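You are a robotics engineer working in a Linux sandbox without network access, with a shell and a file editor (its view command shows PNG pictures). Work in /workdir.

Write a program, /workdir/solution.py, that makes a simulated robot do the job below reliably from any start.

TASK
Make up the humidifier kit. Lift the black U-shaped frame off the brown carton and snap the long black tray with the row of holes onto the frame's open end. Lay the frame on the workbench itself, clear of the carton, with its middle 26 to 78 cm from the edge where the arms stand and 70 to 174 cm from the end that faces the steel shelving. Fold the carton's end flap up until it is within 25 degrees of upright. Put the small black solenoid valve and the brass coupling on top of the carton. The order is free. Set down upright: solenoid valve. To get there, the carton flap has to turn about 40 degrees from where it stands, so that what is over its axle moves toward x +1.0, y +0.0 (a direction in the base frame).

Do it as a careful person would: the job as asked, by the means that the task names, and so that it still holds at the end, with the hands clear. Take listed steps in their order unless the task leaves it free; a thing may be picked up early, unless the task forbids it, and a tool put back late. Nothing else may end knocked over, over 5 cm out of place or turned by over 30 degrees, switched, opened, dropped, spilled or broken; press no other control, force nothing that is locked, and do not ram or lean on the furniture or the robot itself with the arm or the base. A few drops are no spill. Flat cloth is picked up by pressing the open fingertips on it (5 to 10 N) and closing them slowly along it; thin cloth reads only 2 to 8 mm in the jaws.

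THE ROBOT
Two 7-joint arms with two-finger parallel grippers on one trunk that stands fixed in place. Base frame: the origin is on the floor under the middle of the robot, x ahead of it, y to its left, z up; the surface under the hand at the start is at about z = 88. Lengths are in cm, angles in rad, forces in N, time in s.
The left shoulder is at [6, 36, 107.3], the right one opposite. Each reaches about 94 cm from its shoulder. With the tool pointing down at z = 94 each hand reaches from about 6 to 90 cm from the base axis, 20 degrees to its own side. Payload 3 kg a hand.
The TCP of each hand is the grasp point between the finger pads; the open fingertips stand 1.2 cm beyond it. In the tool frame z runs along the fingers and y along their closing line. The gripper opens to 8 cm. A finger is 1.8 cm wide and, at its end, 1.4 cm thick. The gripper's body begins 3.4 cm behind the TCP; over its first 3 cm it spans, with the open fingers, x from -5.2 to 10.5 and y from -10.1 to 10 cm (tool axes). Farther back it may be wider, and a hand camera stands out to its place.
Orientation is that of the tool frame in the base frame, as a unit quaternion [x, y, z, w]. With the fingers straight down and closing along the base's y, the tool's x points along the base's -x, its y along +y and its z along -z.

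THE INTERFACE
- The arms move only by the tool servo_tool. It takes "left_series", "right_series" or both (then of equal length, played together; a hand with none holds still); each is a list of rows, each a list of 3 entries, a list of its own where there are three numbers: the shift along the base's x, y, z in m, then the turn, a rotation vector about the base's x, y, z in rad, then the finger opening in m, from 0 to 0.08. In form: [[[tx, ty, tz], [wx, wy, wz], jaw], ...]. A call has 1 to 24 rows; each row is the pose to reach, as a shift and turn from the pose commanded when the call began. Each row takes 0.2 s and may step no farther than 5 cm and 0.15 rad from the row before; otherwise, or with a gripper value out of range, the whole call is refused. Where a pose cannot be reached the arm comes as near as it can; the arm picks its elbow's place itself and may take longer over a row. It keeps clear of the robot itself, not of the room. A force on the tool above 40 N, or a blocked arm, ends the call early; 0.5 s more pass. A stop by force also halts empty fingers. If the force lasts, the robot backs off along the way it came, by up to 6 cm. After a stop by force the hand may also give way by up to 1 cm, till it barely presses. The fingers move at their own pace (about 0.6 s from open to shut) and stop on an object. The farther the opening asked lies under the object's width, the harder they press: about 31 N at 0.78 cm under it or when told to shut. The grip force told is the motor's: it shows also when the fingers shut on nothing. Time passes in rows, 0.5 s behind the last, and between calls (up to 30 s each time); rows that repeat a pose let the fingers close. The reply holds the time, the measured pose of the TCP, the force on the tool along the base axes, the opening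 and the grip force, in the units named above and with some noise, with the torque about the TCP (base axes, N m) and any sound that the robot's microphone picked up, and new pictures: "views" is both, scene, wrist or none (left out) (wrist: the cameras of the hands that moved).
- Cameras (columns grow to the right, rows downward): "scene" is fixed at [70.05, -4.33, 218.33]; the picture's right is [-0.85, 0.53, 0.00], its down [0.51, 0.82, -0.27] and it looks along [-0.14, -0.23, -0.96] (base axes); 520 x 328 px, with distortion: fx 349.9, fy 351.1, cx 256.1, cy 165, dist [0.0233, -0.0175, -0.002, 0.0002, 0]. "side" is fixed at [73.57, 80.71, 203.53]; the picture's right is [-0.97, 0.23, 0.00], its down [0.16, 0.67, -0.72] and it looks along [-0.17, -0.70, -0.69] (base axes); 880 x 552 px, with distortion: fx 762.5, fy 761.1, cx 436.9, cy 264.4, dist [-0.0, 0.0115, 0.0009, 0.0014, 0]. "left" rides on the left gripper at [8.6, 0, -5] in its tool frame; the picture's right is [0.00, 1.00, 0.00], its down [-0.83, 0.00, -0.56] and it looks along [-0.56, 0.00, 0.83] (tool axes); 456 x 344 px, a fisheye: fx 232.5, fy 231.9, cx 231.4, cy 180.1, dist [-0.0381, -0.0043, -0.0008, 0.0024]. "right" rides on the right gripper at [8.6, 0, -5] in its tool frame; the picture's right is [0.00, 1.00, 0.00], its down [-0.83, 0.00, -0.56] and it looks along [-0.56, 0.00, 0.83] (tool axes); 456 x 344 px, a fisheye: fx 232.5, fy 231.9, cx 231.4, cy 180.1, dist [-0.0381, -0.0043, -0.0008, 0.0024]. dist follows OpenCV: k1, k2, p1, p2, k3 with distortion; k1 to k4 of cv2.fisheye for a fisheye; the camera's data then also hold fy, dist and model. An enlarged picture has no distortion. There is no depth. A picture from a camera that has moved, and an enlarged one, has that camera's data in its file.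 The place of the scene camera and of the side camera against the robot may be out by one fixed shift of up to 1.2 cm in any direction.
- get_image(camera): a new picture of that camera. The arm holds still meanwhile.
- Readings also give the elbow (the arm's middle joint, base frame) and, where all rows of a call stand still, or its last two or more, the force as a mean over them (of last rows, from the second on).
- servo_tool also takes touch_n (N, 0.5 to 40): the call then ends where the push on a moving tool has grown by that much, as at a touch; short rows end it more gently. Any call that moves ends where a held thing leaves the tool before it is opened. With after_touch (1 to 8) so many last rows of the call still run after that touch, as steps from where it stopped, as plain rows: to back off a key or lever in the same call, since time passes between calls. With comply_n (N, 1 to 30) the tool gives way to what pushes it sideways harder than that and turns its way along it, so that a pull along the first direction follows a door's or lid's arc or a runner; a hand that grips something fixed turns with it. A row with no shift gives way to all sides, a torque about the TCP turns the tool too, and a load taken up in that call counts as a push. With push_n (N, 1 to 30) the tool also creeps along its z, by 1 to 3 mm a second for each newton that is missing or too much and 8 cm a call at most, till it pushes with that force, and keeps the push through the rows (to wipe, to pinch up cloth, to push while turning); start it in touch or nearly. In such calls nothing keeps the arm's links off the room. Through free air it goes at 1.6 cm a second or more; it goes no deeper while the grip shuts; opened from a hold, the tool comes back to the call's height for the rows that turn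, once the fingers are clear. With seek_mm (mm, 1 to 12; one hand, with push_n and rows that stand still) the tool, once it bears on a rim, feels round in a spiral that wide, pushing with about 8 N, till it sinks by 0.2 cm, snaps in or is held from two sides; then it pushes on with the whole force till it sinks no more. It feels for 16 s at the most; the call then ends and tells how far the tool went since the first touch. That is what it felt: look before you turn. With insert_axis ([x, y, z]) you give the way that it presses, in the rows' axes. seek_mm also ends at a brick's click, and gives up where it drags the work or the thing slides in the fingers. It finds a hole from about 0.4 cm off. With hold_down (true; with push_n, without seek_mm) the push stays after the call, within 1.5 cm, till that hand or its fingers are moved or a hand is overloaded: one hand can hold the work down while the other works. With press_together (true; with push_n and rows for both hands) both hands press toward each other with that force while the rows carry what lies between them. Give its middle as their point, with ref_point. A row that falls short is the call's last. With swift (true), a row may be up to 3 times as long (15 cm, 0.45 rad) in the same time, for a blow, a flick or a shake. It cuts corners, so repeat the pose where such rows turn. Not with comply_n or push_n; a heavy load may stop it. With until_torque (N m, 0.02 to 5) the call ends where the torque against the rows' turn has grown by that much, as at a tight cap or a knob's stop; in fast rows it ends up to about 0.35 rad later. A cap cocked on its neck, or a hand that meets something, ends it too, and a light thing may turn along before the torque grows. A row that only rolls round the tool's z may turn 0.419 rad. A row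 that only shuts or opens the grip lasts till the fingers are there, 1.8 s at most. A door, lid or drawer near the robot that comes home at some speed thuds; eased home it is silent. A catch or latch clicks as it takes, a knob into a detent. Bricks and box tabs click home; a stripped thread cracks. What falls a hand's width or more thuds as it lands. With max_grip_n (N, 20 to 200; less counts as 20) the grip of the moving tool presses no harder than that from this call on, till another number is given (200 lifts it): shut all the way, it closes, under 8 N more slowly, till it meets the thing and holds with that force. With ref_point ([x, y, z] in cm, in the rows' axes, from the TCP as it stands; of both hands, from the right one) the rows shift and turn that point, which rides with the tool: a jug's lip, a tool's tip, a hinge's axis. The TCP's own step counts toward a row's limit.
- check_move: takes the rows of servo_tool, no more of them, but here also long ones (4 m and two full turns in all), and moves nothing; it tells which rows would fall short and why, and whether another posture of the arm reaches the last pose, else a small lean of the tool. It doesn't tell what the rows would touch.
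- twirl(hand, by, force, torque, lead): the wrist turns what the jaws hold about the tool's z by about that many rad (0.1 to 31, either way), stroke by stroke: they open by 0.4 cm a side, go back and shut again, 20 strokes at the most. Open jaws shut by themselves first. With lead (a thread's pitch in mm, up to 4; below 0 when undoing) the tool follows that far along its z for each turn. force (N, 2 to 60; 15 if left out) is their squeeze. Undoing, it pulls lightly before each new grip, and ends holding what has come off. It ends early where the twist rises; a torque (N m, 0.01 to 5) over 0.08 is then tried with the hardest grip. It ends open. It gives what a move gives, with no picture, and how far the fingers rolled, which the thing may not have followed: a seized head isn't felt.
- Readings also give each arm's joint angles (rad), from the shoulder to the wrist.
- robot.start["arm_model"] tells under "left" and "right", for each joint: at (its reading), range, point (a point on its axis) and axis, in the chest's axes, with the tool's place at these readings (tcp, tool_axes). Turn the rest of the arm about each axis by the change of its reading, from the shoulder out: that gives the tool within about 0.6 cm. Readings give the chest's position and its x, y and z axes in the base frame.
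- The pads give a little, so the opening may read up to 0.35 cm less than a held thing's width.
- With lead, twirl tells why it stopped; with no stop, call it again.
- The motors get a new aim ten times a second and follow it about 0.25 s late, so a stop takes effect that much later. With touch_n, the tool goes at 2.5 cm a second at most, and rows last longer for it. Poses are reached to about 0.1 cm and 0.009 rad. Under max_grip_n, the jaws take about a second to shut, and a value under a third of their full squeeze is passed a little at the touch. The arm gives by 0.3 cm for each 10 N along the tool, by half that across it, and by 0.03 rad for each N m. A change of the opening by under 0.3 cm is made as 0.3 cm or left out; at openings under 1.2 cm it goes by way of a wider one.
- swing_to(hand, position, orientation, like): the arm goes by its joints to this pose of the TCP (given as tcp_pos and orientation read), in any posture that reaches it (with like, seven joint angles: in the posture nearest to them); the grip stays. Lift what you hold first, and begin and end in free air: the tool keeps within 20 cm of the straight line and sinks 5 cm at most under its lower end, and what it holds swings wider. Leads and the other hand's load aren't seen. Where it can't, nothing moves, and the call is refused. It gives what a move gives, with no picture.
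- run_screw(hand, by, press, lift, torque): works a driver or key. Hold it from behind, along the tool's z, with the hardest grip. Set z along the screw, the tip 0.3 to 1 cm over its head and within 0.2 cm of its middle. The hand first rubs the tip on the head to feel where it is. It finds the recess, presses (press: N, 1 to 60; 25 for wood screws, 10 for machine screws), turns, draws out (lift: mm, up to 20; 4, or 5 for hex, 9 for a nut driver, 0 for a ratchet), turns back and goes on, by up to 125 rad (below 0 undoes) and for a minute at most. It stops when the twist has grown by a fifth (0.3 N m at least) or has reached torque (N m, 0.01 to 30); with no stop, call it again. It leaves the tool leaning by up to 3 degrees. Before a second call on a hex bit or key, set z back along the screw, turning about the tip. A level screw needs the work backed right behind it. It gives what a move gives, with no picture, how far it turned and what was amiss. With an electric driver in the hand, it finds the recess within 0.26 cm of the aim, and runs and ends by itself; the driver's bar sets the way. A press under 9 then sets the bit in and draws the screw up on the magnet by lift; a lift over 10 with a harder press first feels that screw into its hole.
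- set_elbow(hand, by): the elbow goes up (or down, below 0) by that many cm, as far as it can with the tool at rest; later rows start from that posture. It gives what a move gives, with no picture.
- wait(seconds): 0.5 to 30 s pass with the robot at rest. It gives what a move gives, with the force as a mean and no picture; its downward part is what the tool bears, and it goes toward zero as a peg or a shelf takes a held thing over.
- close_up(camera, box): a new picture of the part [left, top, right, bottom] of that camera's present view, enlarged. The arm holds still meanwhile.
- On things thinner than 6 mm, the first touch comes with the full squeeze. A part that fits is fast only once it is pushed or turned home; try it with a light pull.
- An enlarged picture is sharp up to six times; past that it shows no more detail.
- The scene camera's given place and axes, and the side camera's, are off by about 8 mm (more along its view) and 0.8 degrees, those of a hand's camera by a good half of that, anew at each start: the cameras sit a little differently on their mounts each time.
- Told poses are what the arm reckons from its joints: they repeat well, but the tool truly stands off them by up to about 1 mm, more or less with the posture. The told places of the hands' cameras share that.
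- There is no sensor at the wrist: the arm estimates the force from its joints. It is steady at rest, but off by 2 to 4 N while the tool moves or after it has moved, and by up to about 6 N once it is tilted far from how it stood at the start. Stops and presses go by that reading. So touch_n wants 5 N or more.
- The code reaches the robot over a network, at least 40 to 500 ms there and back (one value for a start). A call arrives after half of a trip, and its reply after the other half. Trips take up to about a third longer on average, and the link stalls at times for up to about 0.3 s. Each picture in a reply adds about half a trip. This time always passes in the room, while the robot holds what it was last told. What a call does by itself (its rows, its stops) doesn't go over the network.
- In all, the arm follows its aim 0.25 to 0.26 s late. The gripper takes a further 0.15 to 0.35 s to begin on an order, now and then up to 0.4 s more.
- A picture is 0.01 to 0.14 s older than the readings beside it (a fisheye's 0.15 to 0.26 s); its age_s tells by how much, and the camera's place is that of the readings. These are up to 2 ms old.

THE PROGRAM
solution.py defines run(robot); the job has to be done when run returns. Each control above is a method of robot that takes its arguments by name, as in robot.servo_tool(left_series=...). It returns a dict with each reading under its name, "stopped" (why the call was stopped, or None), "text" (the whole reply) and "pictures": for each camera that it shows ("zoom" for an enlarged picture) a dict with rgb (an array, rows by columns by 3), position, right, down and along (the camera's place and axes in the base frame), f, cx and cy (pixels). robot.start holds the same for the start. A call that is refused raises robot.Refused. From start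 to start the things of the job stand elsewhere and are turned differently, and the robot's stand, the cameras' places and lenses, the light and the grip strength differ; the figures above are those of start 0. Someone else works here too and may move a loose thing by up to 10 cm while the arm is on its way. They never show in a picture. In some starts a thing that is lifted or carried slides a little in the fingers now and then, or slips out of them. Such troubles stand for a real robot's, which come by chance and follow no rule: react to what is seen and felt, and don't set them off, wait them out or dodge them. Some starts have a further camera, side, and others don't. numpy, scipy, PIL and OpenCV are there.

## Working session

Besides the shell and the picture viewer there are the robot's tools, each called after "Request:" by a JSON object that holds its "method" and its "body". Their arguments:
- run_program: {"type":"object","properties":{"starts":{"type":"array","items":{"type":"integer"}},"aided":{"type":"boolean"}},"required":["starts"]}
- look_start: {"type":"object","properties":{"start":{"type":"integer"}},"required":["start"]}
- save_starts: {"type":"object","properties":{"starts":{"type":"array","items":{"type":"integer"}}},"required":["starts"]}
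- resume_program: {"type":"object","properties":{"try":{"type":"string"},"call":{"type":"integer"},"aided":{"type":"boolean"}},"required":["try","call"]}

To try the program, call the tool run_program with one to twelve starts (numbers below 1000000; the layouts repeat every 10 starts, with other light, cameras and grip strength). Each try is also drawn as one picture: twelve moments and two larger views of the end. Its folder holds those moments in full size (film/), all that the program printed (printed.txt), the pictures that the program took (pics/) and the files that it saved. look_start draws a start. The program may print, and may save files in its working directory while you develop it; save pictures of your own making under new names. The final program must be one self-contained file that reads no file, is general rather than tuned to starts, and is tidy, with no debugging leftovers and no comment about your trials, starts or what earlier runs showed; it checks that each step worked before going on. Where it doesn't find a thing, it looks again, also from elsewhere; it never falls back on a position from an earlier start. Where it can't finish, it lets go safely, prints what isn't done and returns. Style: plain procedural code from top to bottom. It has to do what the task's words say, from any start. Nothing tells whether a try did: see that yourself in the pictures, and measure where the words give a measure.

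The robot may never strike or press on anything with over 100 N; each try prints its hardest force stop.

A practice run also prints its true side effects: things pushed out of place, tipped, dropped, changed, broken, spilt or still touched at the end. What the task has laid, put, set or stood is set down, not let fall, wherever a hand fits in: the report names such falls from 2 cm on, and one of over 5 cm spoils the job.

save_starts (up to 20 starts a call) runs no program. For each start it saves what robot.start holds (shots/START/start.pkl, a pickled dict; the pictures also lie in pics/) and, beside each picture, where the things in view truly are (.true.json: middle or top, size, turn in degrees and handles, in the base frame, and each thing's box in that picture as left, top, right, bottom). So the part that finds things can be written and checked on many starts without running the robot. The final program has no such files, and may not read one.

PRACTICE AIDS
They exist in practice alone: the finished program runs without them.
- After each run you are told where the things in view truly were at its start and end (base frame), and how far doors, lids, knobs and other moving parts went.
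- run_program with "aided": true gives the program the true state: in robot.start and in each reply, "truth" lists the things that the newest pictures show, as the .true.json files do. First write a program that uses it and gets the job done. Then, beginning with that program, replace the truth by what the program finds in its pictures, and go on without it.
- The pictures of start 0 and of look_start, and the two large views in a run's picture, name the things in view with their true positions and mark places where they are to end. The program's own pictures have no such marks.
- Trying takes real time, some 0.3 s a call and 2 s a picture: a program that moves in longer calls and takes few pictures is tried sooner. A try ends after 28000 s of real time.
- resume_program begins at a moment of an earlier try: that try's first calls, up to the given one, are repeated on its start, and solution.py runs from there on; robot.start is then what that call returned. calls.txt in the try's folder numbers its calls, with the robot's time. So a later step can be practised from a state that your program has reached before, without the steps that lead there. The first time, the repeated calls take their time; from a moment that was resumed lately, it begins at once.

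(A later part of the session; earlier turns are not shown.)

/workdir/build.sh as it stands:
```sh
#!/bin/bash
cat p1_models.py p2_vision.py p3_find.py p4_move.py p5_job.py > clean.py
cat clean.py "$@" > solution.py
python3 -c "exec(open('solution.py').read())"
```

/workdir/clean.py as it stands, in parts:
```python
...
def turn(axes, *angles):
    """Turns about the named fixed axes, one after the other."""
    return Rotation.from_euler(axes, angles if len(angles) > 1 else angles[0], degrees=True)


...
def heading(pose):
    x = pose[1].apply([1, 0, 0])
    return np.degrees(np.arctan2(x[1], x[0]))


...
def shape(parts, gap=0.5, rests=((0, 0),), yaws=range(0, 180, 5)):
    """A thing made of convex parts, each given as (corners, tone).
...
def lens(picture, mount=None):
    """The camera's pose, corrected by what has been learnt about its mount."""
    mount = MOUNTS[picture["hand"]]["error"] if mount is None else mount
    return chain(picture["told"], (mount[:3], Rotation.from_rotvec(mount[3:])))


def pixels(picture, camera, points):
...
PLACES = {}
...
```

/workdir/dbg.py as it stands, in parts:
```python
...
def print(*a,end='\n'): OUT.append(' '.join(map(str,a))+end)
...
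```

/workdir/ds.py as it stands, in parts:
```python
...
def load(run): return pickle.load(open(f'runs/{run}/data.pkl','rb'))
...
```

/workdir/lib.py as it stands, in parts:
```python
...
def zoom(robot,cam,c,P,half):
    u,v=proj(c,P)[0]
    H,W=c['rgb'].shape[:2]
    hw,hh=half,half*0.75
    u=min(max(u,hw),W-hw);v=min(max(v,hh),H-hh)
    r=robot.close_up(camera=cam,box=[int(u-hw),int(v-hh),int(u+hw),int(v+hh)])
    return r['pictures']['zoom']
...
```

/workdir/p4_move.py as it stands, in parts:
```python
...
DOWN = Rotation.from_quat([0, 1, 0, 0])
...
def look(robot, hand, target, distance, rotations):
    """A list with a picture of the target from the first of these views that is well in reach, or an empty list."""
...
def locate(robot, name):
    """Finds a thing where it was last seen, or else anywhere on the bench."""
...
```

Request:
{"method": "run_program", "body": {"starts": [30,31,35,37,39,40,41,42,43,44], "aided": true}}

```text
start 30: the program ran to its end; ended at 577 s after 304 calls; force stops 0; side effects: none; picture: runs/023_start30/film.png
truly, at the start (base frame, cm): new pad frame middle [53.0, -4.8, 95.8], turned 180.0 degrees; grey workbench top [82.0, -35.0, 88.0], turned -90.0 degrees; carton flap middle [31.1, -2.0, 89.7], turned to 45.0 degrees (shut 0.0, open 170.0); brass coupling middle [67.0, -82.8, 89.4], turned 117.0 degrees; water panel carton middle [50.1, -2.0, 90.5], turned 0.0 degrees; solenoid valve middle [78.6, -31.0, 90.9], turned 80.0 degrees; clean distribution tray middle [55.0, -35.0, 90.5], turned 0.0 degrees; tuck tongue middle [30.1, -2.0, 91.9], turned to -0.0 degrees (shut 0.0, open 95.0); new water panel middle [50.3, -2.0, 90.3], turned 90.0 degrees
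truly, at the end (base frame, cm): new pad frame middle [87.3, 4.0, 91.2], turned -165.0 degrees; grey workbench top [82.0, -35.0, 88.0], turned -90.0 degrees; carton flap middle [32.3, -2.0, 90.3], turned to 18.5 degrees (shut 0.0, open 170.0); brass coupling middle [45.4, -1.9, 94.4], turned 119.0 degrees; water panel carton middle [50.5, -2.0, 90.5], turned 0.0 degrees; solenoid valve middle [55.0, -2.2, 95.9], turned 120.0 degrees; ink pad middle [65.4, 48.5, 88.6], turned -90.0 degrees
truly, parts that move: carton flap turns from 0 (shut) to 170 (open) degrees: 45 at the start, 18.4 to 45 on the way, 18.5 at the end; tuck tongue turns from 0 (shut) to 95 (open) degrees: -0 at the start, -0 to 0.4 on the way, 0.3 at the end; ink pad lid turns from 0 (shut) to 180 (open) degrees: 180 at the start, 180 to 180 on the way, 180 at the end; parcel scale tare button slides from 0 (shut) to 2 (open) mm: -0 at the start, -0 to -0 on the way, -0 at the end; spray bottle trigger turns from 0 (shut) to 20 (open) degrees: -0 at the start, -0 to -0 on the way, -0 at the end; power switch turns from 0 (shut) to 70 (open) degrees: 0 at the start, 0 to 0 on the way, 0 at the end; humidity dial turns from 0 (shut) to 270 (open) degrees: 0 at the start, 0 to 0 on the way, 0 at the end; water valve lever turns from 0 (shut) to 90 (open) degrees: 0 at the start, 0 to 0 on the way, 0 at the end
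The kit is made up.

start 31: the program ran to its end; ended at 497 s after 299 calls; force stops 0; side effects: none; picture: runs/023_start31/film.png
truly, at the start (base frame, cm): new pad frame middle [48.0, -4.8, 95.8], turned 180.0 degrees; grey workbench top [77.0, -35.0, 88.0], turned -90.0 degrees; carton flap middle [26.1, -2.0, 89.7], turned to 45.0 degrees (shut 0.0, open 170.0); brass coupling middle [68.6, -58.8, 89.4], turned -162.0 degrees; water panel carton middle [45.1, -2.0, 90.5], turned 0.0 degrees; solenoid valve middle [74.4, -32.6, 90.9], turned -81.0 degrees; clean distribution tray middle [50.0, -35.0, 90.5], turned 0.0 degrees
truly, at the end (base frame, cm): new pad frame middle [79.6, -0.1, 91.2], turned 180.0 degrees; grey workbench top [77.0, -35.0, 88.0], turned -90.0 degrees; carton flap middle [27.5, -1.9, 90.3], turned to 18.5 degrees (shut 0.0, open 170.0); brass coupling middle [40.8, -2.0, 94.4], turned -60.0 degrees; water panel carton middle [45.7, -2.0, 90.5], turned 0.0 degrees; solenoid valve middle [51.0, -1.9, 95.9], turned -60.0 degrees; ink pad middle [60.4, 48.5, 88.6], turned -90.0 degrees; rubber stamp middle [64.0, 60.0, 91.9], turned -86.0 degrees; cleaning cloth middle [40.5, 70.4, 88.3], its own corners [[26.1, 83.5, 88.3], [27.5, 56.7, 88.6], [54.7, 57.8, 88.1], [54.0, 84.4, 88.3]], 96% lying open; ink pad lid middle [67.8, 48.5, 88.2], turned to 180.0 degrees (shut 0.0, open 180.0)
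truly, parts that move: carton flap turns from 0 (shut) to 170 (open) degrees: 45 at the start, 18.4 to 45 on the way, 18.5 at the end; ink pad lid turns from 0 (shut) to 180 (open) degrees: 180 at the start, 180 to 180 on the way, 180 at the end; tuck tongue turns from 0 (shut) to 95 (open) degrees: -0 at the start, -0 to 0.3 on the way, 0.2 at the end; spray bottle trigger turns from 0 (shut) to 20 (open) degrees: -0 at the start, -0 to -0 on the way, -0 at the end; power switch turns from 0 (shut) to 70 (open) degrees: 0 at the start, 0 to 0 on the way, 0 at the end; humidity dial turns from 0 (shut) to 270 (open) degrees: 0 at the start, 0 to 0 on the way, 0 at the end; parcel scale tare button slides from 0 (shut) to 2 (open) mm: -0 at the start, -0 to -0 on the way, -0 at the end; water valve lever turns from 0 (shut) to 90 (open) degrees: 0 at the start, 0 to 0 on the way, 0 at the end
The kit is made up.

start 35: the program ran to its end; ended at 667 s after 355 calls; force stops 0; side effects: none; picture: runs/023_start35/film.png
truly, at the start (base frame, cm): new pad frame middle [48.0, 5.2, 95.8], turned 180.0 degrees; grey workbench top [77.0, -25.0, 88.0], turned -90.0 degrees; carton flap middle [26.1, 8.0, 89.7], turned to 45.0 degrees (shut 0.0, open 170.0); brass coupling middle [41.2, -72.7, 89.4], turned -113.0 degrees; water panel carton middle [45.1, 8.0, 90.5], turned 0.0 degrees; solenoid valve middle [51.7, -34.1, 90.9], turned 6.0 degrees; clean distribution tray middle [50.0, -25.0, 90.5], turned 0.0 degrees; tuck tongue middle [25.1, 8.0, 91.9], turned to -0.0 degrees (shut 0.0, open 95.0)
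truly, at the end (base frame, cm): new pad frame middle [79.8, 10.5, 91.2], turned 180.0 degrees; grey workbench top [77.0, -25.0, 88.0], turned -90.0 degrees; carton flap middle [27.5, 8.0, 90.3], turned to 18.5 degrees (shut 0.0, open 170.0); brass coupling middle [40.5, 7.8, 94.4], turned 60.0 degrees; water panel carton middle [45.7, 8.0, 90.5], turned 0.0 degrees; solenoid valve middle [50.4, 8.0, 95.9], turned 120.0 degrees; ink pad middle [60.4, 58.5, 88.6], turned -90.0 degrees; power switch middle [66.4, -89.5, 112.6], turned to 0.0 degrees (shut 0.0, open 70.0)
truly, parts that move: carton flap turns from 0 (shut) to 170 (open) degrees: 45 at the start, 18.4 to 45 on the way, 18.5 at the end; tuck tongue turns from 0 (shut) to 95 (open) degrees: -0 at the start, -0 to 0.4 on the way, 0.3 at the end; power switch turns from 0 (shut) to 70 (open) degrees: 0 at the start, 0 to 0 on the way, 0 at the end; ink pad lid turns from 0 (shut) to 180 (open) degrees: 180 at the start, 180 to 180 on the way, 180 at the end; parcel scale tare button slides from 0 (shut) to 2 (open) mm: -0 at the start, -0 to -0 on the way, -0 at the end; spray bottle trigger turns from 0 (shut) to 20 (open) degrees: -0 at the start, -0 to -0 on the way, -0 at the end; humidity dial turns from 0 (shut) to 270 (open) degrees: 0 at the start, 0 to 0 on the way, 0 at the end; blower switch turns from 0 (shut) to 70 (open) degrees: 0 at the start, 0 to 0 on the way, 0 at the end
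Setback: the valve slipped out of the hand.
Setback: the coupling slipped out of the hand.
The kit is made up.

start 37: the program ran to its end; ended at 581 s after 353 calls; force stops 0; side effects: none; picture: runs/023_start37/film.png
truly, at the start (base frame, cm): new pad frame middle [48.0, 0.2, 95.8], turned 180.0 degrees; grey workbench top [77.0, -30.0, 88.0], turned -90.0 degrees; carton flap middle [26.1, 3.0, 89.7], turned to 45.0 degrees (shut 0.0, open 170.0); brass coupling middle [38.7, -70.0, 89.4], turned 134.0 degrees; water panel carton middle [45.1, 3.0, 90.5], turned 0.0 degrees; solenoid valve middle [52.9, -51.2, 90.9], turned -148.0 degrees; clean distribution tray middle [50.0, -30.0, 90.5], turned 0.0 degrees; tuck tongue middle [25.1, 3.0, 91.9], turned to -0.0 degrees (shut 0.0, open 95.0)
truly, at the end (base frame, cm): new pad frame middle [80.3, 4.0, 91.2], turned 180.0 degrees; grey workbench top [77.0, -30.0, 88.0], turned -90.0 degrees; carton flap middle [27.3, 3.0, 90.3], turned to 18.5 degrees (shut 0.0, open 170.0); brass coupling middle [40.3, 3.2, 94.4], turned -120.0 degrees; water panel carton middle [45.4, 3.0, 90.5], turned 0.0 degrees; solenoid valve middle [50.5, 3.3, 95.9], turned -60.0 degrees; ink pad middle [60.4, 53.5, 88.6], turned -90.0 degrees; rubber stamp middle [64.0, 65.0, 91.9], turned -86.0 degrees; ink pad lid middle [67.8, 53.5, 88.2], turned to 180.0 degrees (shut 0.0, open 180.0)
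truly, parts that move: carton flap turns from 0 (shut) to 170 (open) degrees: 45 at the start, 18.5 to 45 on the way, 18.5 at the end; tuck tongue turns from 0 (shut) to 95 (open) degrees: -0 at the start, -0 to 0.2 on the way, 0.2 at the end; ink pad lid turns from 0 (shut) to 180 (open) degrees: 180 at the start, 180 to 180 on the way, 180 at the end; spray bottle trigger turns from 0 (shut) to 20 (open) degrees: -0 at the start, -0 to -0 on the way, -0 at the end; power switch turns from 0 (shut) to 70 (open) degrees: 0 at the start, 0 to 0 on the way, 0 at the end; humidity dial turns from 0 (shut) to 270 (open) degrees: 0 at the start, 0 to 0 on the way, 0 at the end; blower switch turns from 0 (shut) to 70 (open) degrees: 0 at the start, 0 to 0 on the way, 0 at the end; parcel scale tare button slides from 0 (shut) to 2 (open) mm: -0 at the start, -0 to -0 on the way, -0 at the end
Setback: the coupling is no longer where it was.
Setback: the coupling slipped out of the hand.
Setback: the coupling slipped out of the hand.
The kit is made up.

start 39: the program ran to its end; ended at 513 s after 294 calls; force stops 0; side effects: none; picture: runs/023_start39/film.png
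truly, at the start (base frame, cm): new pad frame middle [48.0, 0.2, 95.8], turned 180.0 degrees; grey workbench top [77.0, -30.0, 88.0], turned -90.0 degrees; carton flap middle [26.1, 3.0, 89.7], turned to 45.0 degrees (shut 0.0, open 170.0); brass coupling middle [58.0, -64.5, 89.4], turned -171.0 degrees; water panel carton middle [45.1, 3.0, 90.5], turned 0.0 degrees; solenoid valve middle [71.7, -25.5, 90.9], turned 33.0 degrees; clean distribution tray middle [50.0, -30.0, 90.5], turned 0.0 degrees; tuck tongue middle [25.1, 3.0, 91.9], turned to -0.0 degrees (shut 0.0, open 95.0)
truly, at the end (base frame, cm): new pad frame middle [79.3, 4.6, 91.2], turned 180.0 degrees; grey workbench top [77.0, -30.0, 88.0], turned -90.0 degrees; carton flap middle [27.4, 3.0, 90.3], turned to 18.5 degrees (shut 0.0, open 170.0); brass coupling middle [40.5, 3.1, 94.4], turned -30.0 degrees; water panel carton middle [45.6, 3.0, 90.5], turned 0.0 degrees; solenoid valve middle [50.1, 2.8, 95.9], turned 120.0 degrees; ink pad middle [60.4, 53.5, 88.6], turned -90.0 degrees; rubber stamp middle [64.0, 65.0, 91.9], turned -86.0 degrees; ink pad lid middle [67.8, 53.5, 88.2], turned to 180.0 degrees (shut 0.0, open 180.0)
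truly, parts that move: carton flap turns from 0 (shut) to 170 (open) degrees: 45 at the start, 18.5 to 45 on the way, 18.5 at the end; tuck tongue turns from 0 (shut) to 95 (open) degrees: -0 at the start, -0 to 0.2 on the way, 0.2 at the end; ink pad lid turns from 0 (shut) to 180 (open) degrees: 180 at the start, 180 to 180 on the way, 180 at the end; spray bottle trigger turns from 0 (shut) to 20 (open) degrees: -0 at the start, -0 to -0 on the way, -0 at the end; power switch turns from 0 (shut) to 70 (open) degrees: 0 at the start, 0 to 0 on the way, 0 at the end; humidity dial turns from 0 (shut) to 270 (open) degrees: 0 at the start, 0 to 0 on the way, 0 at the end; blower switch turns from 0 (shut) to 70 (open) degrees: 0 at the start, 0 to 0 on the way, 0 at the end; parcel scale tare button slides from 0 (shut) to 2 (open) mm: -0 at the start, -0 to -0 on the way, -0 at the end
The kit is made up.

start 40: the program ran to its end; ended at 615 s after 353 calls; force stops 0; side effects: pipe coupling tipped; picture: runs/023_start40/film.png
truly, at the start (base frame, cm): new pad frame middle [53.0, -4.8, 95.8], turned 180.0 degrees; grey workbench top [82.0, -35.0, 88.0], turned -90.0 degrees; carton flap middle [31.1, -2.0, 89.7], turned to 45.0 degrees (shut 0.0, open 170.0); brass coupling middle [67.0, -82.8, 89.4], turned 117.0 degrees; water panel carton middle [50.1, -2.0, 90.5], turned 0.0 degrees; solenoid valve middle [78.6, -31.0, 90.9], turned 80.0 degrees; clean distribution tray middle [55.0, -35.0, 90.5], turned 0.0 degrees; tuck tongue middle [30.1, -2.0, 91.9], turned to -0.0 degrees (shut 0.0, open 95.0)
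truly, at the end (base frame, cm): new pad frame middle [87.7, 4.5, 91.2], turned -165.0 degrees; grey workbench top [82.0, -35.0, 88.0], turned -90.0 degrees; carton flap middle [32.3, -2.0, 90.3], turned to 18.5 degrees (shut 0.0, open 170.0); brass coupling middle [45.6, -2.0, 94.3], turned 120.0 degrees; water panel carton middle [50.5, -2.0, 90.5], turned 0.0 degrees; solenoid valve middle [55.4, -2.1, 95.9], turned -1.0 degrees; ink pad middle [65.4, 48.5, 88.6], turned -90.0 degrees; cleaning cloth middle [45.5, 70.4, 88.3], its own corners [[31.1, 83.5, 88.3], [32.5, 56.7, 88.6], [59.7, 57.8, 88.1], [59.0, 84.4, 88.3]], 96% lying open
truly, parts that move: carton flap turns from 0 (shut) to 170 (open) degrees: 45 at the start, 18.4 to 45 on the way, 18.5 at the end; tuck tongue turns from 0 (shut) to 95 (open) degrees: -0 at the start, -0 to 0.4 on the way, 0.3 at the end; ink pad lid turns from 0 (shut) to 180 (open) degrees: 180 at the start, 180 to 180 on the way, 180 at the end; parcel scale tare button slides from 0 (shut) to 2 (open) mm: -0 at the start, -0 to -0 on the way, -0 at the end; spray bottle trigger turns from 0 (shut) to 20 (open) degrees: -0 at the start, -0 to -0 on the way, -0 at the end; power switch turns from 0 (shut) to 70 (open) degrees: 0 at the start, 0 to 0 on the way, 0 at the end; humidity dial turns from 0 (shut) to 270 (open) degrees: 0 at the start, 0 to 0 on the way, 0 at the end; water valve lever turns from 0 (shut) to 90 (open) degrees: 0 at the start, 0 to 0 on the way, 0 at the end
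Setback: the coupling slipped out of the hand.
Setback: the valve slipped out of the hand.
The kit is made up.

start 41: the program ran to its end; ended at 480 s after 297 calls; force stops 0; side effects: none; picture: runs/023_start41/film.png
truly, at the start (base frame, cm): new pad frame middle [48.0, -4.8, 95.8], turned 180.0 degrees; grey workbench top [77.0, -35.0, 88.0], turned -90.0 degrees; carton flap middle [26.1, -2.0, 89.7], turned to 45.0 degrees (shut 0.0, open 170.0); brass coupling middle [68.6, -58.8, 89.4], turned -162.0 degrees; water panel carton middle [45.1, -2.0, 90.5], turned 0.0 degrees; solenoid valve middle [74.4, -32.6, 90.9], turned -81.0 degrees; clean distribution tray middle [50.0, -35.0, 90.5], turned 0.0 degrees; tuck tongue middle [25.1, -2.0, 91.9], turned to -0.0 degrees (shut 0.0, open 95.0)
truly, at the end (base frame, cm): new pad frame middle [79.8, -0.5, 91.2], turned 180.0 degrees; grey workbench top [77.0, -35.0, 88.0], turned -90.0 degrees; carton flap middle [27.2, -2.0, 90.3], turned to 18.5 degrees (shut 0.0, open 170.0); brass coupling middle [40.3, -1.7, 94.4], turned -30.0 degrees; water panel carton middle [45.4, -2.0, 90.5], turned 0.0 degrees; solenoid valve middle [50.6, -1.6, 95.9], turned -60.0 degrees; ink pad middle [60.4, 48.5, 88.6], turned -90.0 degrees; rubber stamp middle [64.0, 60.0, 91.9], turned -86.0 degrees; cleaning cloth middle [40.5, 70.4, 88.3], its own corners [[26.1, 83.5, 88.3], [27.5, 56.7, 88.6], [54.7, 57.8, 88.1], [54.0, 84.4, 88.3]], 96% lying open; ink pad lid middle [67.8, 48.5, 88.2], turned to 180.0 degrees (shut 0.0, open 180.0)
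truly, parts that move: carton flap turns from 0 (shut) to 170 (open) degrees: 45 at the start, 18.5 to 45 on the way, 18.5 at the end; tuck tongue turns from 0 (shut) to 95 (open) degrees: -0 at the start, -0 to 0.2 on the way, 0.2 at the end; ink pad lid turns from 0 (shut) to 180 (open) degrees: 180 at the start, 180 to 180 on the way, 180 at the end; parcel scale tare button slides from 0 (shut) to 2 (open) mm: -0 at the start, -0 to -0 on the way, -0 at the end; spray bottle trigger turns from 0 (shut) to 20 (open) degrees: -0 at the start, -0 to -0 on the way, -0 at the end; power switch turns from 0 (shut) to 70 (open) degrees: 0 at the start, 0 to 0 on the way, 0 at the end; humidity dial turns from 0 (shut) to 270 (open) degrees: 0 at the start, 0 to 0 on the way, 0 at the end; water valve lever turns from 0 (shut) to 90 (open) degrees: 0 at the start, 0 to 0 on the way, 0 at the end
The kit is made up.

start 42: the program ran to its end; ended at 584 s after 364 calls; force stops 0; side effects: pipe coupling tipped; picture: runs/023_start42/film.png
truly, at the start (base frame, cm): new pad frame middle [48.0, -4.8, 95.8], turned 180.0 degrees; grey workbench top [77.0, -35.0, 88.0], turned -90.0 degrees; carton flap middle [26.1, -2.0, 89.7], turned to 45.0 degrees (shut 0.0, open 170.0); brass coupling middle [36.0, -64.9, 89.4], turned -34.0 degrees; water panel carton middle [45.1, -2.0, 90.5], turned 0.0 degrees; solenoid valve middle [54.9, -47.7, 90.9], turned -19.0 degrees; clean distribution tray middle [50.0, -35.0, 90.5], turned 0.0 degrees; tuck tongue middle [25.1, -2.0, 91.9], turned to -0.0 degrees (shut 0.0, open 95.0)
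truly, at the end (base frame, cm): new pad frame middle [79.2, 0.0, 91.2], turned -180.0 degrees; grey workbench top [77.0, -35.0, 88.0], turned -90.0 degrees; carton flap middle [27.3, -2.0, 90.3], turned to 18.5 degrees (shut 0.0, open 170.0); brass coupling middle [40.4, -2.1, 94.3], turned 30.0 degrees; water panel carton middle [45.5, -2.0, 90.5], turned 0.0 degrees; solenoid valve middle [50.7, -2.0, 95.9], turned -60.0 degrees; ink pad middle [60.4, 48.5, 88.6], turned -90.0 degrees; rubber stamp middle [64.0, 60.0, 91.9], turned -86.0 degrees; cleaning cloth middle [40.5, 70.4, 88.3], its own corners [[26.1, 83.5, 88.3], [27.5, 56.7, 88.6], [54.7, 57.8, 88.1], [54.0, 84.4, 88.3]], 96% lying open; ink pad lid middle [67.8, 48.5, 88.2], turned to 180.0 degrees (shut 0.0, open 180.0)
truly, parts that move: carton flap turns from 0 (shut) to 170 (open) degrees: 45 at the start, 18.5 to 45 on the way, 18.5 at the end; tuck tongue turns from 0 (shut) to 95 (open) degrees: -0 at the start, -0 to 0.2 on the way, 0.2 at the end; ink pad lid turns from 0 (shut) to 180 (open) degrees: 180 at the start, 180 to 180 on the way, 180 at the end; parcel scale tare button slides from 0 (shut) to 2 (open) mm: -0 at the start, -0 to -0 on the way, -0 at the end; spray bottle trigger turns from 0 (shut) to 20 (open) degrees: -0 at the start, -0 to -0 on the way, -0 at the end; power switch turns from 0 (shut) to 70 (open) degrees: 0 at the start, 0 to 0 on the way, 0 at the end; humidity dial turns from 0 (shut) to 270 (open) degrees: 0 at the start, 0 to 0 on the way, 0 at the end; water valve lever turns from 0 (shut) to 90 (open) degrees: 0 at the start, 0 to 0 on the way, 0 at the end
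Setback: the coupling slipped out of the hand.
Setback: the coupling slipped out of the hand.
The kit is made up.

start 43: the program ran to its end; ended at 680 s after 398 calls; force stops 0; side effects: none; picture: runs/023_start43/film.png
truly, at the start (base frame, cm): new pad frame middle [48.0, -4.8, 95.8], turned 180.0 degrees; grey workbench top [77.0, -35.0, 88.0], turned -90.0 degrees; carton flap middle [26.1, -2.0, 89.7], turned to 45.0 degrees (shut 0.0, open 170.0); brass coupling middle [67.1, -66.9, 89.4], turned -112.0 degrees; water panel carton middle [45.1, -2.0, 90.5], turned 0.0 degrees; solenoid valve middle [73.9, -29.3, 90.9], turned 8.0 degrees; clean distribution tray middle [50.0, -35.0, 90.5], turned 0.0 degrees; tuck tongue middle [25.1, -2.0, 91.9], turned to -0.0 degrees (shut 0.0, open 95.0); ink pad middle [60.4, 48.5, 88.6], turned -90.0 degrees
truly, at the end (base frame, cm): new pad frame middle [79.5, 0.3, 91.2], turned 179.0 degrees; grey workbench top [77.0, -35.0, 88.0], turned -90.0 degrees; carton flap middle [27.3, -1.9, 90.3], turned to 18.5 degrees (shut 0.0, open 170.0); brass coupling middle [40.3, -1.9, 94.4], turned -60.0 degrees; water panel carton middle [45.4, -2.0, 90.5], turned 0.0 degrees; solenoid valve middle [50.1, -1.3, 95.9], turned 0.0 degrees; ink pad middle [60.4, 48.5, 88.6], turned -90.0 degrees; rubber stamp middle [64.0, 60.0, 91.9], turned -86.0 degrees; cleaning cloth middle [40.5, 70.4, 88.3], its own corners [[26.1, 83.5, 88.3], [27.5, 56.7, 88.6], [54.7, 57.8, 88.1], [54.0, 84.4, 88.3]], 96% lying open; ink pad lid middle [67.8, 48.5, 88.2], turned to 180.0 degrees (shut 0.0, open 180.0)
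truly, parts that move: carton flap turns from 0 (shut) to 170 (open) degrees: 45 at the start, 18.5 to 45 on the way, 18.5 at the end; tuck tongue turns from 0 (shut) to 95 (open) degrees: -0 at the start, -0 to 0.2 on the way, 0.1 at the end; ink pad lid turns from 0 (shut) to 180 (open) degrees: 180 at the start, 180 to 180 on the way, 180 at the end; parcel scale tare button slides from 0 (shut) to 2 (open) mm: -0 at the start, -0 to -0 on the way, -0 at the end; spray bottle trigger turns from 0 (shut) to 20 (open) degrees: -0 at the start, -0 to -0 on the way, -0 at the end; power switch turns from 0 (shut) to 70 (open) degrees: 0 at the start, 0 to 0 on the way, 0 at the end; humidity dial turns from 0 (shut) to 270 (open) degrees: 0 at the start, 0 to 0 on the way, 0 at the end; water valve lever turns from 0 (shut) to 90 (open) degrees: 0 at the start, 0 to 0 on the way, 0 at the end
solution.py:1117: UserWarning: Gimbal lock detected. Setting third angle to zero since it is not possible to uniquely determine all angles.
  take(robot, hand, name)
Setback: the valve slipped out of the hand.
Setback: the valve slipped out of the hand.
The kit is made up.

start 44: the program ran to its end; ended at 643 s after 367 calls; force stops 0; side effects: pipe coupling tipped; picture: runs/023_start44/film.png
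truly, at the start (base frame, cm): new pad frame middle [53.0, -4.8, 95.8], turned 180.0 degrees; grey workbench top [82.0, -35.0, 88.0], turned -90.0 degrees; carton flap middle [31.1, -2.0, 89.7], turned to 45.0 degrees (shut 0.0, open 170.0); brass coupling middle [32.8, -55.9, 89.4], turned 145.0 degrees; water panel carton middle [50.1, -2.0, 90.5], turned 0.0 degrees; solenoid valve middle [79.4, -55.5, 90.9], turned -49.0 degrees; clean distribution tray middle [55.0, -35.0, 90.5], turned 0.0 degrees; ink pad middle [65.4, 48.5, 88.6], turned -90.0 degrees; ink pad lid middle [72.8, 48.5, 88.2], turned to 180.0 degrees (shut 0.0, open 180.0)
truly, at the end (base frame, cm): new pad frame middle [84.4, 3.8, 91.2], turned 180.0 degrees; grey workbench top [82.0, -35.0, 88.0], turned -90.0 degrees; carton flap middle [32.3, -1.9, 90.3], turned to 18.5 degrees (shut 0.0, open 170.0); brass coupling middle [45.3, -1.9, 94.3], turned -60.0 degrees; water panel carton middle [50.5, -2.0, 90.5], turned 0.0 degrees; solenoid valve middle [55.6, -1.8, 95.9], turned -60.0 degrees; ink pad middle [65.4, 48.5, 88.6], turned -90.0 degrees; cleaning cloth middle [45.5, 70.4, 88.3], its own corners [[31.1, 83.5, 88.3], [32.5, 56.7, 88.6], [59.7, 57.8, 88.1], [59.0, 84.4, 88.3]], 96% lying open
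truly, parts that move: carton flap turns from 0 (shut) to 170 (open) degrees: 45 at the start, 18.4 to 45 on the way, 18.5 at the end; ink pad lid turns from 0 (shut) to 180 (open) degrees: 180 at the start, 180 to 180 on the way, 180 at the end; tuck tongue turns from 0 (shut) to 95 (open) degrees: -0 at the start, -0 to 0.3 on the way, 0.2 at the end; parcel scale tare button slides from 0 (shut) to 2 (open) mm: -0 at the start, -0 to -0 on the way, -0 at the end; spray bottle trigger turns from 0 (shut) to 20 (open) degrees: -0 at the start, -0 to -0 on the way, -0 at the end; power switch turns from 0 (shut) to 70 (open) degrees: 0 at the start, 0 to 0 on the way, 0 at the end
Setback: the coupling slipped out of the hand.
Setback: the valve is no longer where it was.
Setback: the valve slipped out of the hand.
The kit is made up.
```

```bash
cd /workdir && for s in 35 37 40 42 44; do echo == $s; grep -E 'STOP|thud|took coup|set coup|rec coupling 13' runs/023_start$s/log.txt | sed -E 's/stopped in (row [0-9]+).*commanded?/\1/; s/True \[[^]]*\]//; s/ g [0-9.]+//; s/j4.*//' | cut -c1-140 | awk '/set coup/{print; exit} {print}'; done; grep -h '"brass coupling"' -A12 shots/0/pics/*scene.true.json | tr -d ' \n' | cut -c1-300
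```

```text
== 35
[220|25|c104] STOP right row 16 [52.18, -41.98, 95.17]
[414|41|c221] rec coupling 13 True 0.91 [41.17, -72.74, 89.3] [0.0, 0.0, 66.8] err[-0.03, -0.04, -0.1] y-113.0 t0 0s
[430|42|c230] took coupling w 5.2 slant 0 seat [-0.0, -0.0, 0.3] [-180.0, 0.0, 90.0] 
[439|42|c233] STOP right row 9  [40.77, -6.42, 97.72]
[457|45|c243] rec coupling 13  [40.62, -9.87, 89.3] [-0.0, 0.0, 130.0] err[-0.08, -0.07, -0.1] y-50.0 t0 2s
[476|46|c252] took coupling w 2.99 slant 0 seat [-0.0, -0.0, 0.7] [-180.0, 0.0, -0.0] 
[492|46|c257] set coupling [40.62, 8.11, 94.3] [0.0, 0.0, -120.0]
== 37
[300|34|c186] rec coupling 13 True 0.91 [38.64, -70.02, 89.3] [-0.0, -0.0, 133.5] err[-0.06, -0.02, -0.1] y134.0 t0 0s
[326|38|c201] rec coupling 13  [34.37, -76.32, 89.3] [0.0, 0.0, 143.3] err[-0.03, -0.02, -0.1] y143.0 t0 2s
[344|39|c210] took coupling w 5.19 slant 0 seat [-0.0, -0.0, 0.3] [-180.0, 0.0, -90.0] 
[347|39|c213] STOP right row 10 [35.62, -59.9, 92.82]
[362|42|c223] rec coupling 13  [35.18, -64.84, 89.3] [-0.0, 0.0, 161.6] err[-0.02, -0.14, -0.1] y161.0 t0 2s
[379|43|c232] took coupling w 5.22 slant 0 seat [-0.0, -0.0, 0.3] [-180.0, 0.0, -90.0] 
[385|43|c234] STOP right row 24 [38.82, -16.45, 97.71]
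[401|46|c244] rec coupling 13  [40.04, -17.69, 89.3] [0.0, 0.0, 110.6] err[0.04, 0.01, -0.1] y-69.0 t0 2s
[419|47|c253] took coupling w 2.15 slant 10 seat [-0.0, -0.0, 0.3] [180.0, 10.0, 180.0] 
[431|47|c258] set coupling [40.29, 3.09, 94.3] [0.0, 0.0, 60.0]
== 40
[333|34|c191] rec coupling 13 True 0.86 [67.05, -82.88, 89.3] [-0.0, -0.0, 117.8] err[0.05, -0.08, -0.1] y117.0 t0 0s
[350|35|c200] took coupling w 5.19 slant 0 seat [-0.0, -0.0, 0.3] [-180.0, 0.0, 90.0] 
[358|35|c203] STOP right row 8  [50.76, -22.04, 97.66]
[376|38|c213] rec coupling 13  [60.44, -24.09, 89.3] [-0.0, 0.0, 120.9] err[0.04, 0.01, 0.0] y121.0 t120 2s
[393|39|c222] took coupling w 5.19 slant 0 seat [-0.0, -0.0, 0.7] [-180.0, 0.0, 90.0] 
[406|39|c227] set coupling [45.39, -2.11, 94.3] [0.0, 0.0, 120.0]
== 42
[297|34|c186] rec coupling 13 True 0.9 [36.04, -64.92, 89.3] [0.0, 0.0, 146.3] err[0.04, -0.02, -0.1] y-34.0 t0 0s
[313|35|c195] took coupling w 5.21 slant 0 seat [-0.0, -0.0, 0.3] [-180.0, 0.0, -90.0] 
[318|35|c197] STOP right row 24 [39.28, -17.67, 97.69]
[333|38|c207] rec coupling 13 False [0.33, 0.31, 0.33, 0.36]  2s
[371|45|c234] rec coupling 13 True 0.91 [58.72, -26.18, 89.3] [-0.0, 0.0, 54.5] err[0.12, 0.02, 0.0] y54.0 t120 0s
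[386|46|c243] took coupling w 2.17 slant 10 seat [-0.0, -0.0, 0.3] [180.0, 10.0, 180.0] 
[388|46|c245] STOP right row 4  [56.53, -23.41, 96.82]
[405|49|c255] rec coupling 13  [61.66, -24.78, 89.3] [-0.0, 0.0, 80.6] err[0.16, 0.02, 0.0] y81.0 t120 2s
[422|50|c264] took coupling w 2.17 slant 10 seat [-0.0, -0.0, 0.3] [180.0, 10.0, 180.0] 
[435|50|c269] set coupling [40.31, -2.15, 94.3] [0.0, 0.0, 30.0]
== 44
[338|34|c192] rec coupling 13 True 0.9 [32.9, -55.94, 89.3] [-0.0, 0.0, 144.5] err[0.1, -0.04, -0.1] y145.0 t0 0s
[355|35|c201] took coupling w 5.21 slant 0 seat [-0.0, -0.0, 0.3] [-180.0, 0.0, -90.0] 
[359|35|c203] STOP right row 17 [39.95, -25.03, 97.33]
[375|38|c213] rec coupling 13  [33.66, -28.14, 89.3] [-0.0, 0.0, 58.5] err[-0.04, 0.06, 0.0] y-121.0 t120 4s
[393|39|c222] took coupling w 5.21 slant 0 seat [-0.0, -0.0, 0.3] [-180.0, 0.0, 90.0] 
[406|39|c227] set coupling [45.22, -1.91, 94.3] [0.0, 0.0, 120.0]
{"time_s":0.0,"things":[{"name":"newpadframe","centre":[53.0,-4.8,95.8],"size":[27.2,5.7,39.6],"yaw":180.0,"tilt":90,"foot_top_z":[93.0,98.7],"box":[235,165,363,305]},{"name":"greyworkbench","top":[82.0,-35.0,88.0],"size":[104.0,52.0],"yaw":-90.0},{"name":"cartonflap","centre":[31.1,-2.0,89.7],"move
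```

```bash
cd /workdir && python3 -c "
import json,glob
for f in glob.glob('shots/[0-3]/pics/*scene.true.json'):
    print([t for t in json.load(open(f))['things'] if 'coupl' in t['name']])" ; cat > e11.py <<'EOF'
def probe(robot):
    locate(robot,'coupling')
    pose=PLACES['coupling'];ims=[]
    for lean,yaw in ((-30,0),(20,0),(20,90),(20,-90)):
        y=(heading(pose)+yaw+90)%360-90
        if y>150:y-=180
        ps=look(robot,'right',pose[0],17,[turn('yz',lean,y)*DOWN,turn('yz',lean,y-180)*DOWN])
        if not ps: continue
        p=ps[0];u,v=pixels(p,lens(p),pose[0]).astype(int)
        z=robot.close_up(camera='right',box=[int(u-50),int(v-38),int(u+50),int(v+38)])['pictures']['zoom']
        ims.append(cv2.resize(z['rgb'],(456,344)))
    cv2.imwrite('zooms.png',np.hstack(ims)[...,::-1])
EOF
python3 mkprobe.py 023_start44 38 e11.py
```

```text
[{'name': 'brass coupling', 'centre': [67.1, -66.9, 89.4], 'size': [5.2, 3.1, 2.7], 'yaw': -112.0, 'tilt': 0, 'foot_top_z': [88.0, 90.7], 'box': [144, 185, 162, 202]}]
[{'name': 'brass coupling', 'centre': [36.0, -64.9, 89.4], 'size': [5.2, 3.1, 2.7], 'yaw': -34.0, 'tilt': 0, 'foot_top_z': [88.0, 90.7], 'box': [336, 213, 354, 231]}]
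[{'name': 'brass coupling', 'centre': [67.0, -82.8, 89.4], 'size': [5.2, 3.1, 2.7], 'yaw': 117.0, 'tilt': 0, 'foot_top_z': [88.0, 90.7], 'box': [153, 82, 168, 95]}]
[{'name': 'brass coupling', 'centre': [68.6, -58.8, 89.4], 'size': [5.2, 3.1, 2.7], 'yaw': -162.0, 'tilt': 0, 'foot_top_z': [88.0, 90.7], 'box': [319, 111, 329, 125]}]
```

Request:
{"method": "resume_program", "body": {"try": "023_start44", "call": 213}}

```text
start 44: the program ran to its end; ended at 415 s after 28 calls; force stops 0; side effects: pipe coupling tipped; picture: runs/024_start44/film.png
truly, at the start (base frame, cm): new pad frame middle [53.0, -4.8, 95.8], turned 180.0 degrees; grey workbench top [82.0, -35.0, 88.0], turned -90.0 degrees; carton flap middle [31.1, -2.0, 89.7], turned to 45.0 degrees (shut 0.0, open 170.0); brass coupling middle [32.8, -55.9, 89.4], turned 145.0 degrees; water panel carton middle [50.1, -2.0, 90.5], turned 0.0 degrees; solenoid valve middle [79.4, -55.5, 90.9], turned -49.0 degrees; clean distribution tray middle [55.0, -35.0, 90.5], turned 0.0 degrees; ink pad middle [65.4, 48.5, 88.6], turned -90.0 degrees; ink pad lid middle [72.8, 48.5, 88.2], turned to 180.0 degrees (shut 0.0, open 180.0)
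truly, at the end (base frame, cm): new pad frame middle [84.4, 3.8, 91.2], turned 180.0 degrees; grey workbench top [82.0, -35.0, 88.0], turned -90.0 degrees; carton flap middle [32.3, -1.9, 90.3], turned to 18.5 degrees (shut 0.0, open 170.0); brass coupling middle [33.7, -28.2, 89.3], turned -121.0 degrees; water panel carton middle [50.5, -2.0, 90.5], turned 0.0 degrees; solenoid valve middle [79.4, -55.5, 90.9], turned -49.0 degrees; tuck tongue middle [32.4, -1.9, 92.7], turned to 0.3 degrees (shut 0.0, open 95.0); ink pad middle [65.4, 48.5, 88.6], turned -90.0 degrees; cleaning cloth middle [45.5, 70.4, 88.3], its own corners [[31.1, 83.5, 88.3], [32.5, 56.7, 88.6], [59.7, 57.8, 88.1], [59.0, 84.4, 88.3]], 96% lying open
truly, parts that move: carton flap turns from 0 (shut) to 170 (open) degrees: 45 at the start, 18.4 to 45 on the way, 18.5 at the end; ink pad lid turns from 0 (shut) to 180 (open) degrees: 180 at the start, 180 to 180 on the way, 180 at the end; tuck tongue turns from 0 (shut) to 95 (open) degrees: -0 at the start, -0 to 0.3 on the way, 0.3 at the end; parcel scale tare button slides from 0 (shut) to 2 (open) mm: -0 at the start, -0 to -0 on the way, -0 at the end
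```

```bash
cd /workdir && python3 mkprobe.py 023_start44 34 e11.py
```

```text
(no output)
```

Request:
{"method": "resume_program", "body": {"try": "023_start44", "call": 192}}

```text
start 44: the program ran to its end; ended at 380 s after 28 calls; force stops 0; side effects: none; picture: runs/025_start44/film.png
truly, at the start (base frame, cm): new pad frame middle [53.0, -4.8, 95.8], turned 180.0 degrees; grey workbench top [82.0, -35.0, 88.0], turned -90.0 degrees; carton flap middle [31.1, -2.0, 89.7], turned to 45.0 degrees (shut 0.0, open 170.0); brass coupling middle [32.8, -55.9, 89.4], turned 145.0 degrees; water panel carton middle [50.1, -2.0, 90.5], turned 0.0 degrees; solenoid valve middle [79.4, -55.5, 90.9], turned -49.0 degrees; clean distribution tray middle [55.0, -35.0, 90.5], turned 0.0 degrees; ink pad middle [65.4, 48.5, 88.6], turned -90.0 degrees; ink pad lid middle [72.8, 48.5, 88.2], turned to 180.0 degrees (shut 0.0, open 180.0)
truly, at the end (base frame, cm): new pad frame middle [84.4, 3.8, 91.2], turned 180.0 degrees; grey workbench top [82.0, -35.0, 88.0], turned -90.0 degrees; carton flap middle [32.3, -1.9, 90.3], turned to 18.5 degrees (shut 0.0, open 170.0); brass coupling middle [32.8, -55.9, 89.4], turned 145.0 degrees; water panel carton middle [50.5, -2.0, 90.5], turned 0.0 degrees; solenoid valve middle [79.4, -55.5, 90.9], turned -49.0 degrees; ink pad middle [65.4, 48.5, 88.6], turned -90.0 degrees; cleaning cloth middle [45.5, 70.4, 88.3], its own corners [[31.1, 83.5, 88.3], [32.5, 56.7, 88.6], [59.7, 57.8, 88.1], [59.0, 84.4, 88.3]], 96% lying open
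truly, parts that move: carton flap turns from 0 (shut) to 170 (open) degrees: 45 at the start, 18.4 to 45 on the way, 18.5 at the end; ink pad lid turns from 0 (shut) to 180 (open) degrees: 180 at the start, 180 to 180 on the way, 180 at the end; tuck tongue turns from 0 (shut) to 95 (open) degrees: -0 at the start, -0 to 0.3 on the way, 0.3 at the end; parcel scale tare button slides from 0 (shut) to 2 (open) mm: -0 at the start, -0 to -0 on the way, -0 at the end
```

```bash
cd /workdir && python3 -c "
import cv2,numpy as np
a,b=[cv2.imread(f'runs/{r}_start44/zooms.png') for r in ('025','024')]
w=min(a.shape[1],b.shape[1]);cv2.imwrite('v/t.png',np.vstack([a[:,:w],b[:,:w]]))"
```

```text
(no output)
```

View /workdir/v/t.png

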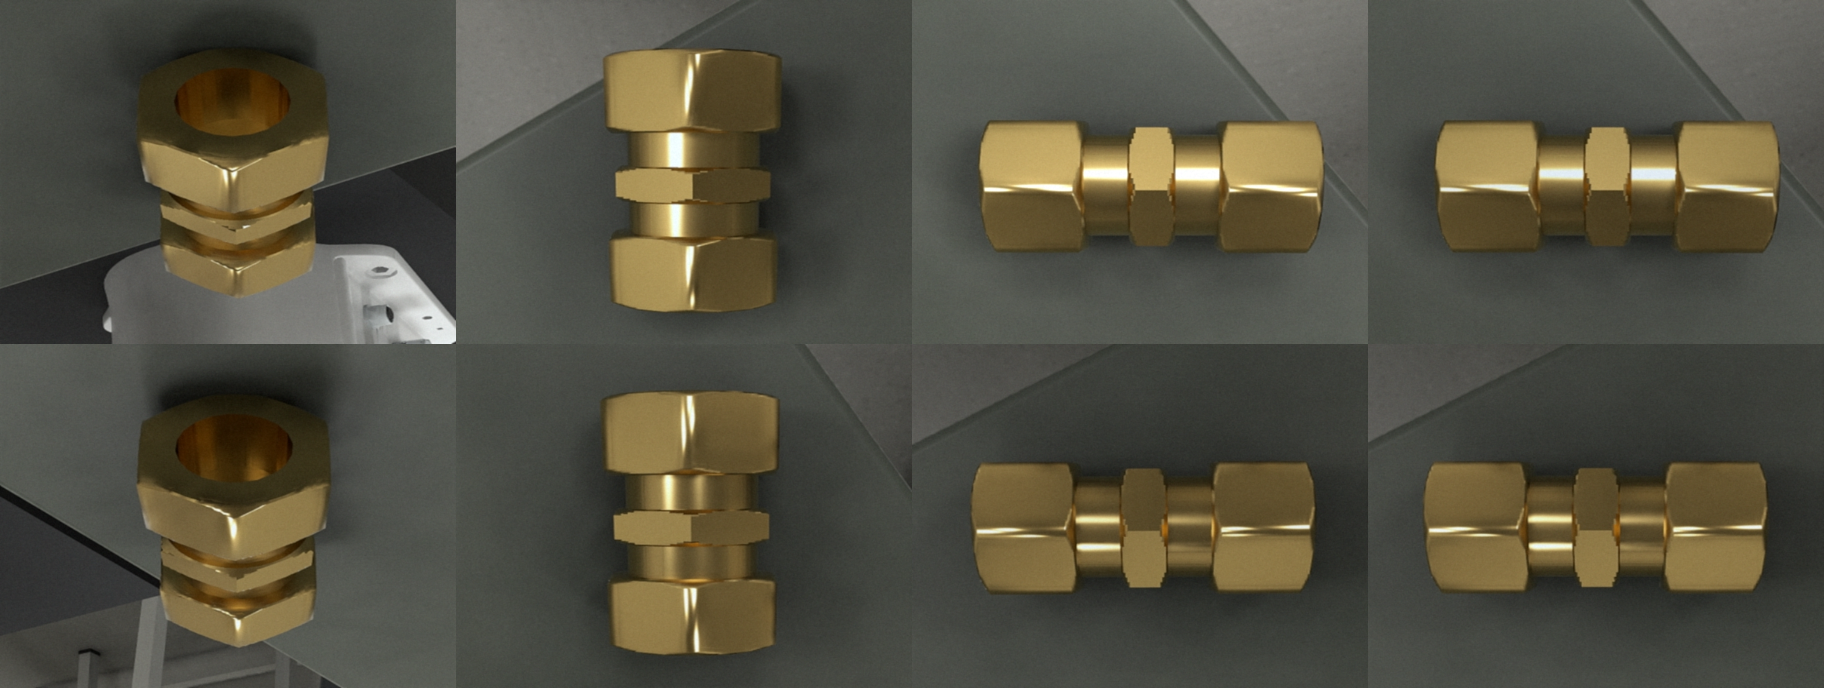

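```bash
cd /workdir && ls runs/025_start44/pics | grep zoom | grep png; python3 -c "
import cv2,numpy as np,glob
rows=[]
for r in ('025','024'):
    fs=sorted(glob.glob(f'runs/{r}_start44/pics/*zoom.png'));ims=[cv2.imread(f) for f in fs];print([i.shape for i in ims])
    row=[]
    for im in (ims[0],ims[2]):
        im=cv2.resize(im,(800,608),interpolation=cv2.INTER_CUBIC)[70:540]
        g=np.log(im[...,1:].astype(np.float32).mean(2)+10)
        h=cv2.GaussianBlur(g,(0,0),1.5)-cv2.GaussianBlur(g,(0,0),7)
        row.append(np.clip(128+h*2200,0,255).astype(np.uint8))
    rows.append(np.hstack(row))
cv2.imwrite('v/t.png',np.vstack(rows))"
```

```text
239_zoom.png
245_zoom.png
249_zoom.png
254_zoom.png
[(456, 456, 3), (456, 456, 3), (456, 456, 3), (456, 456, 3)]
[(456, 456, 3), (456, 456, 3), (456, 456, 3), (456, 456, 3)]
```

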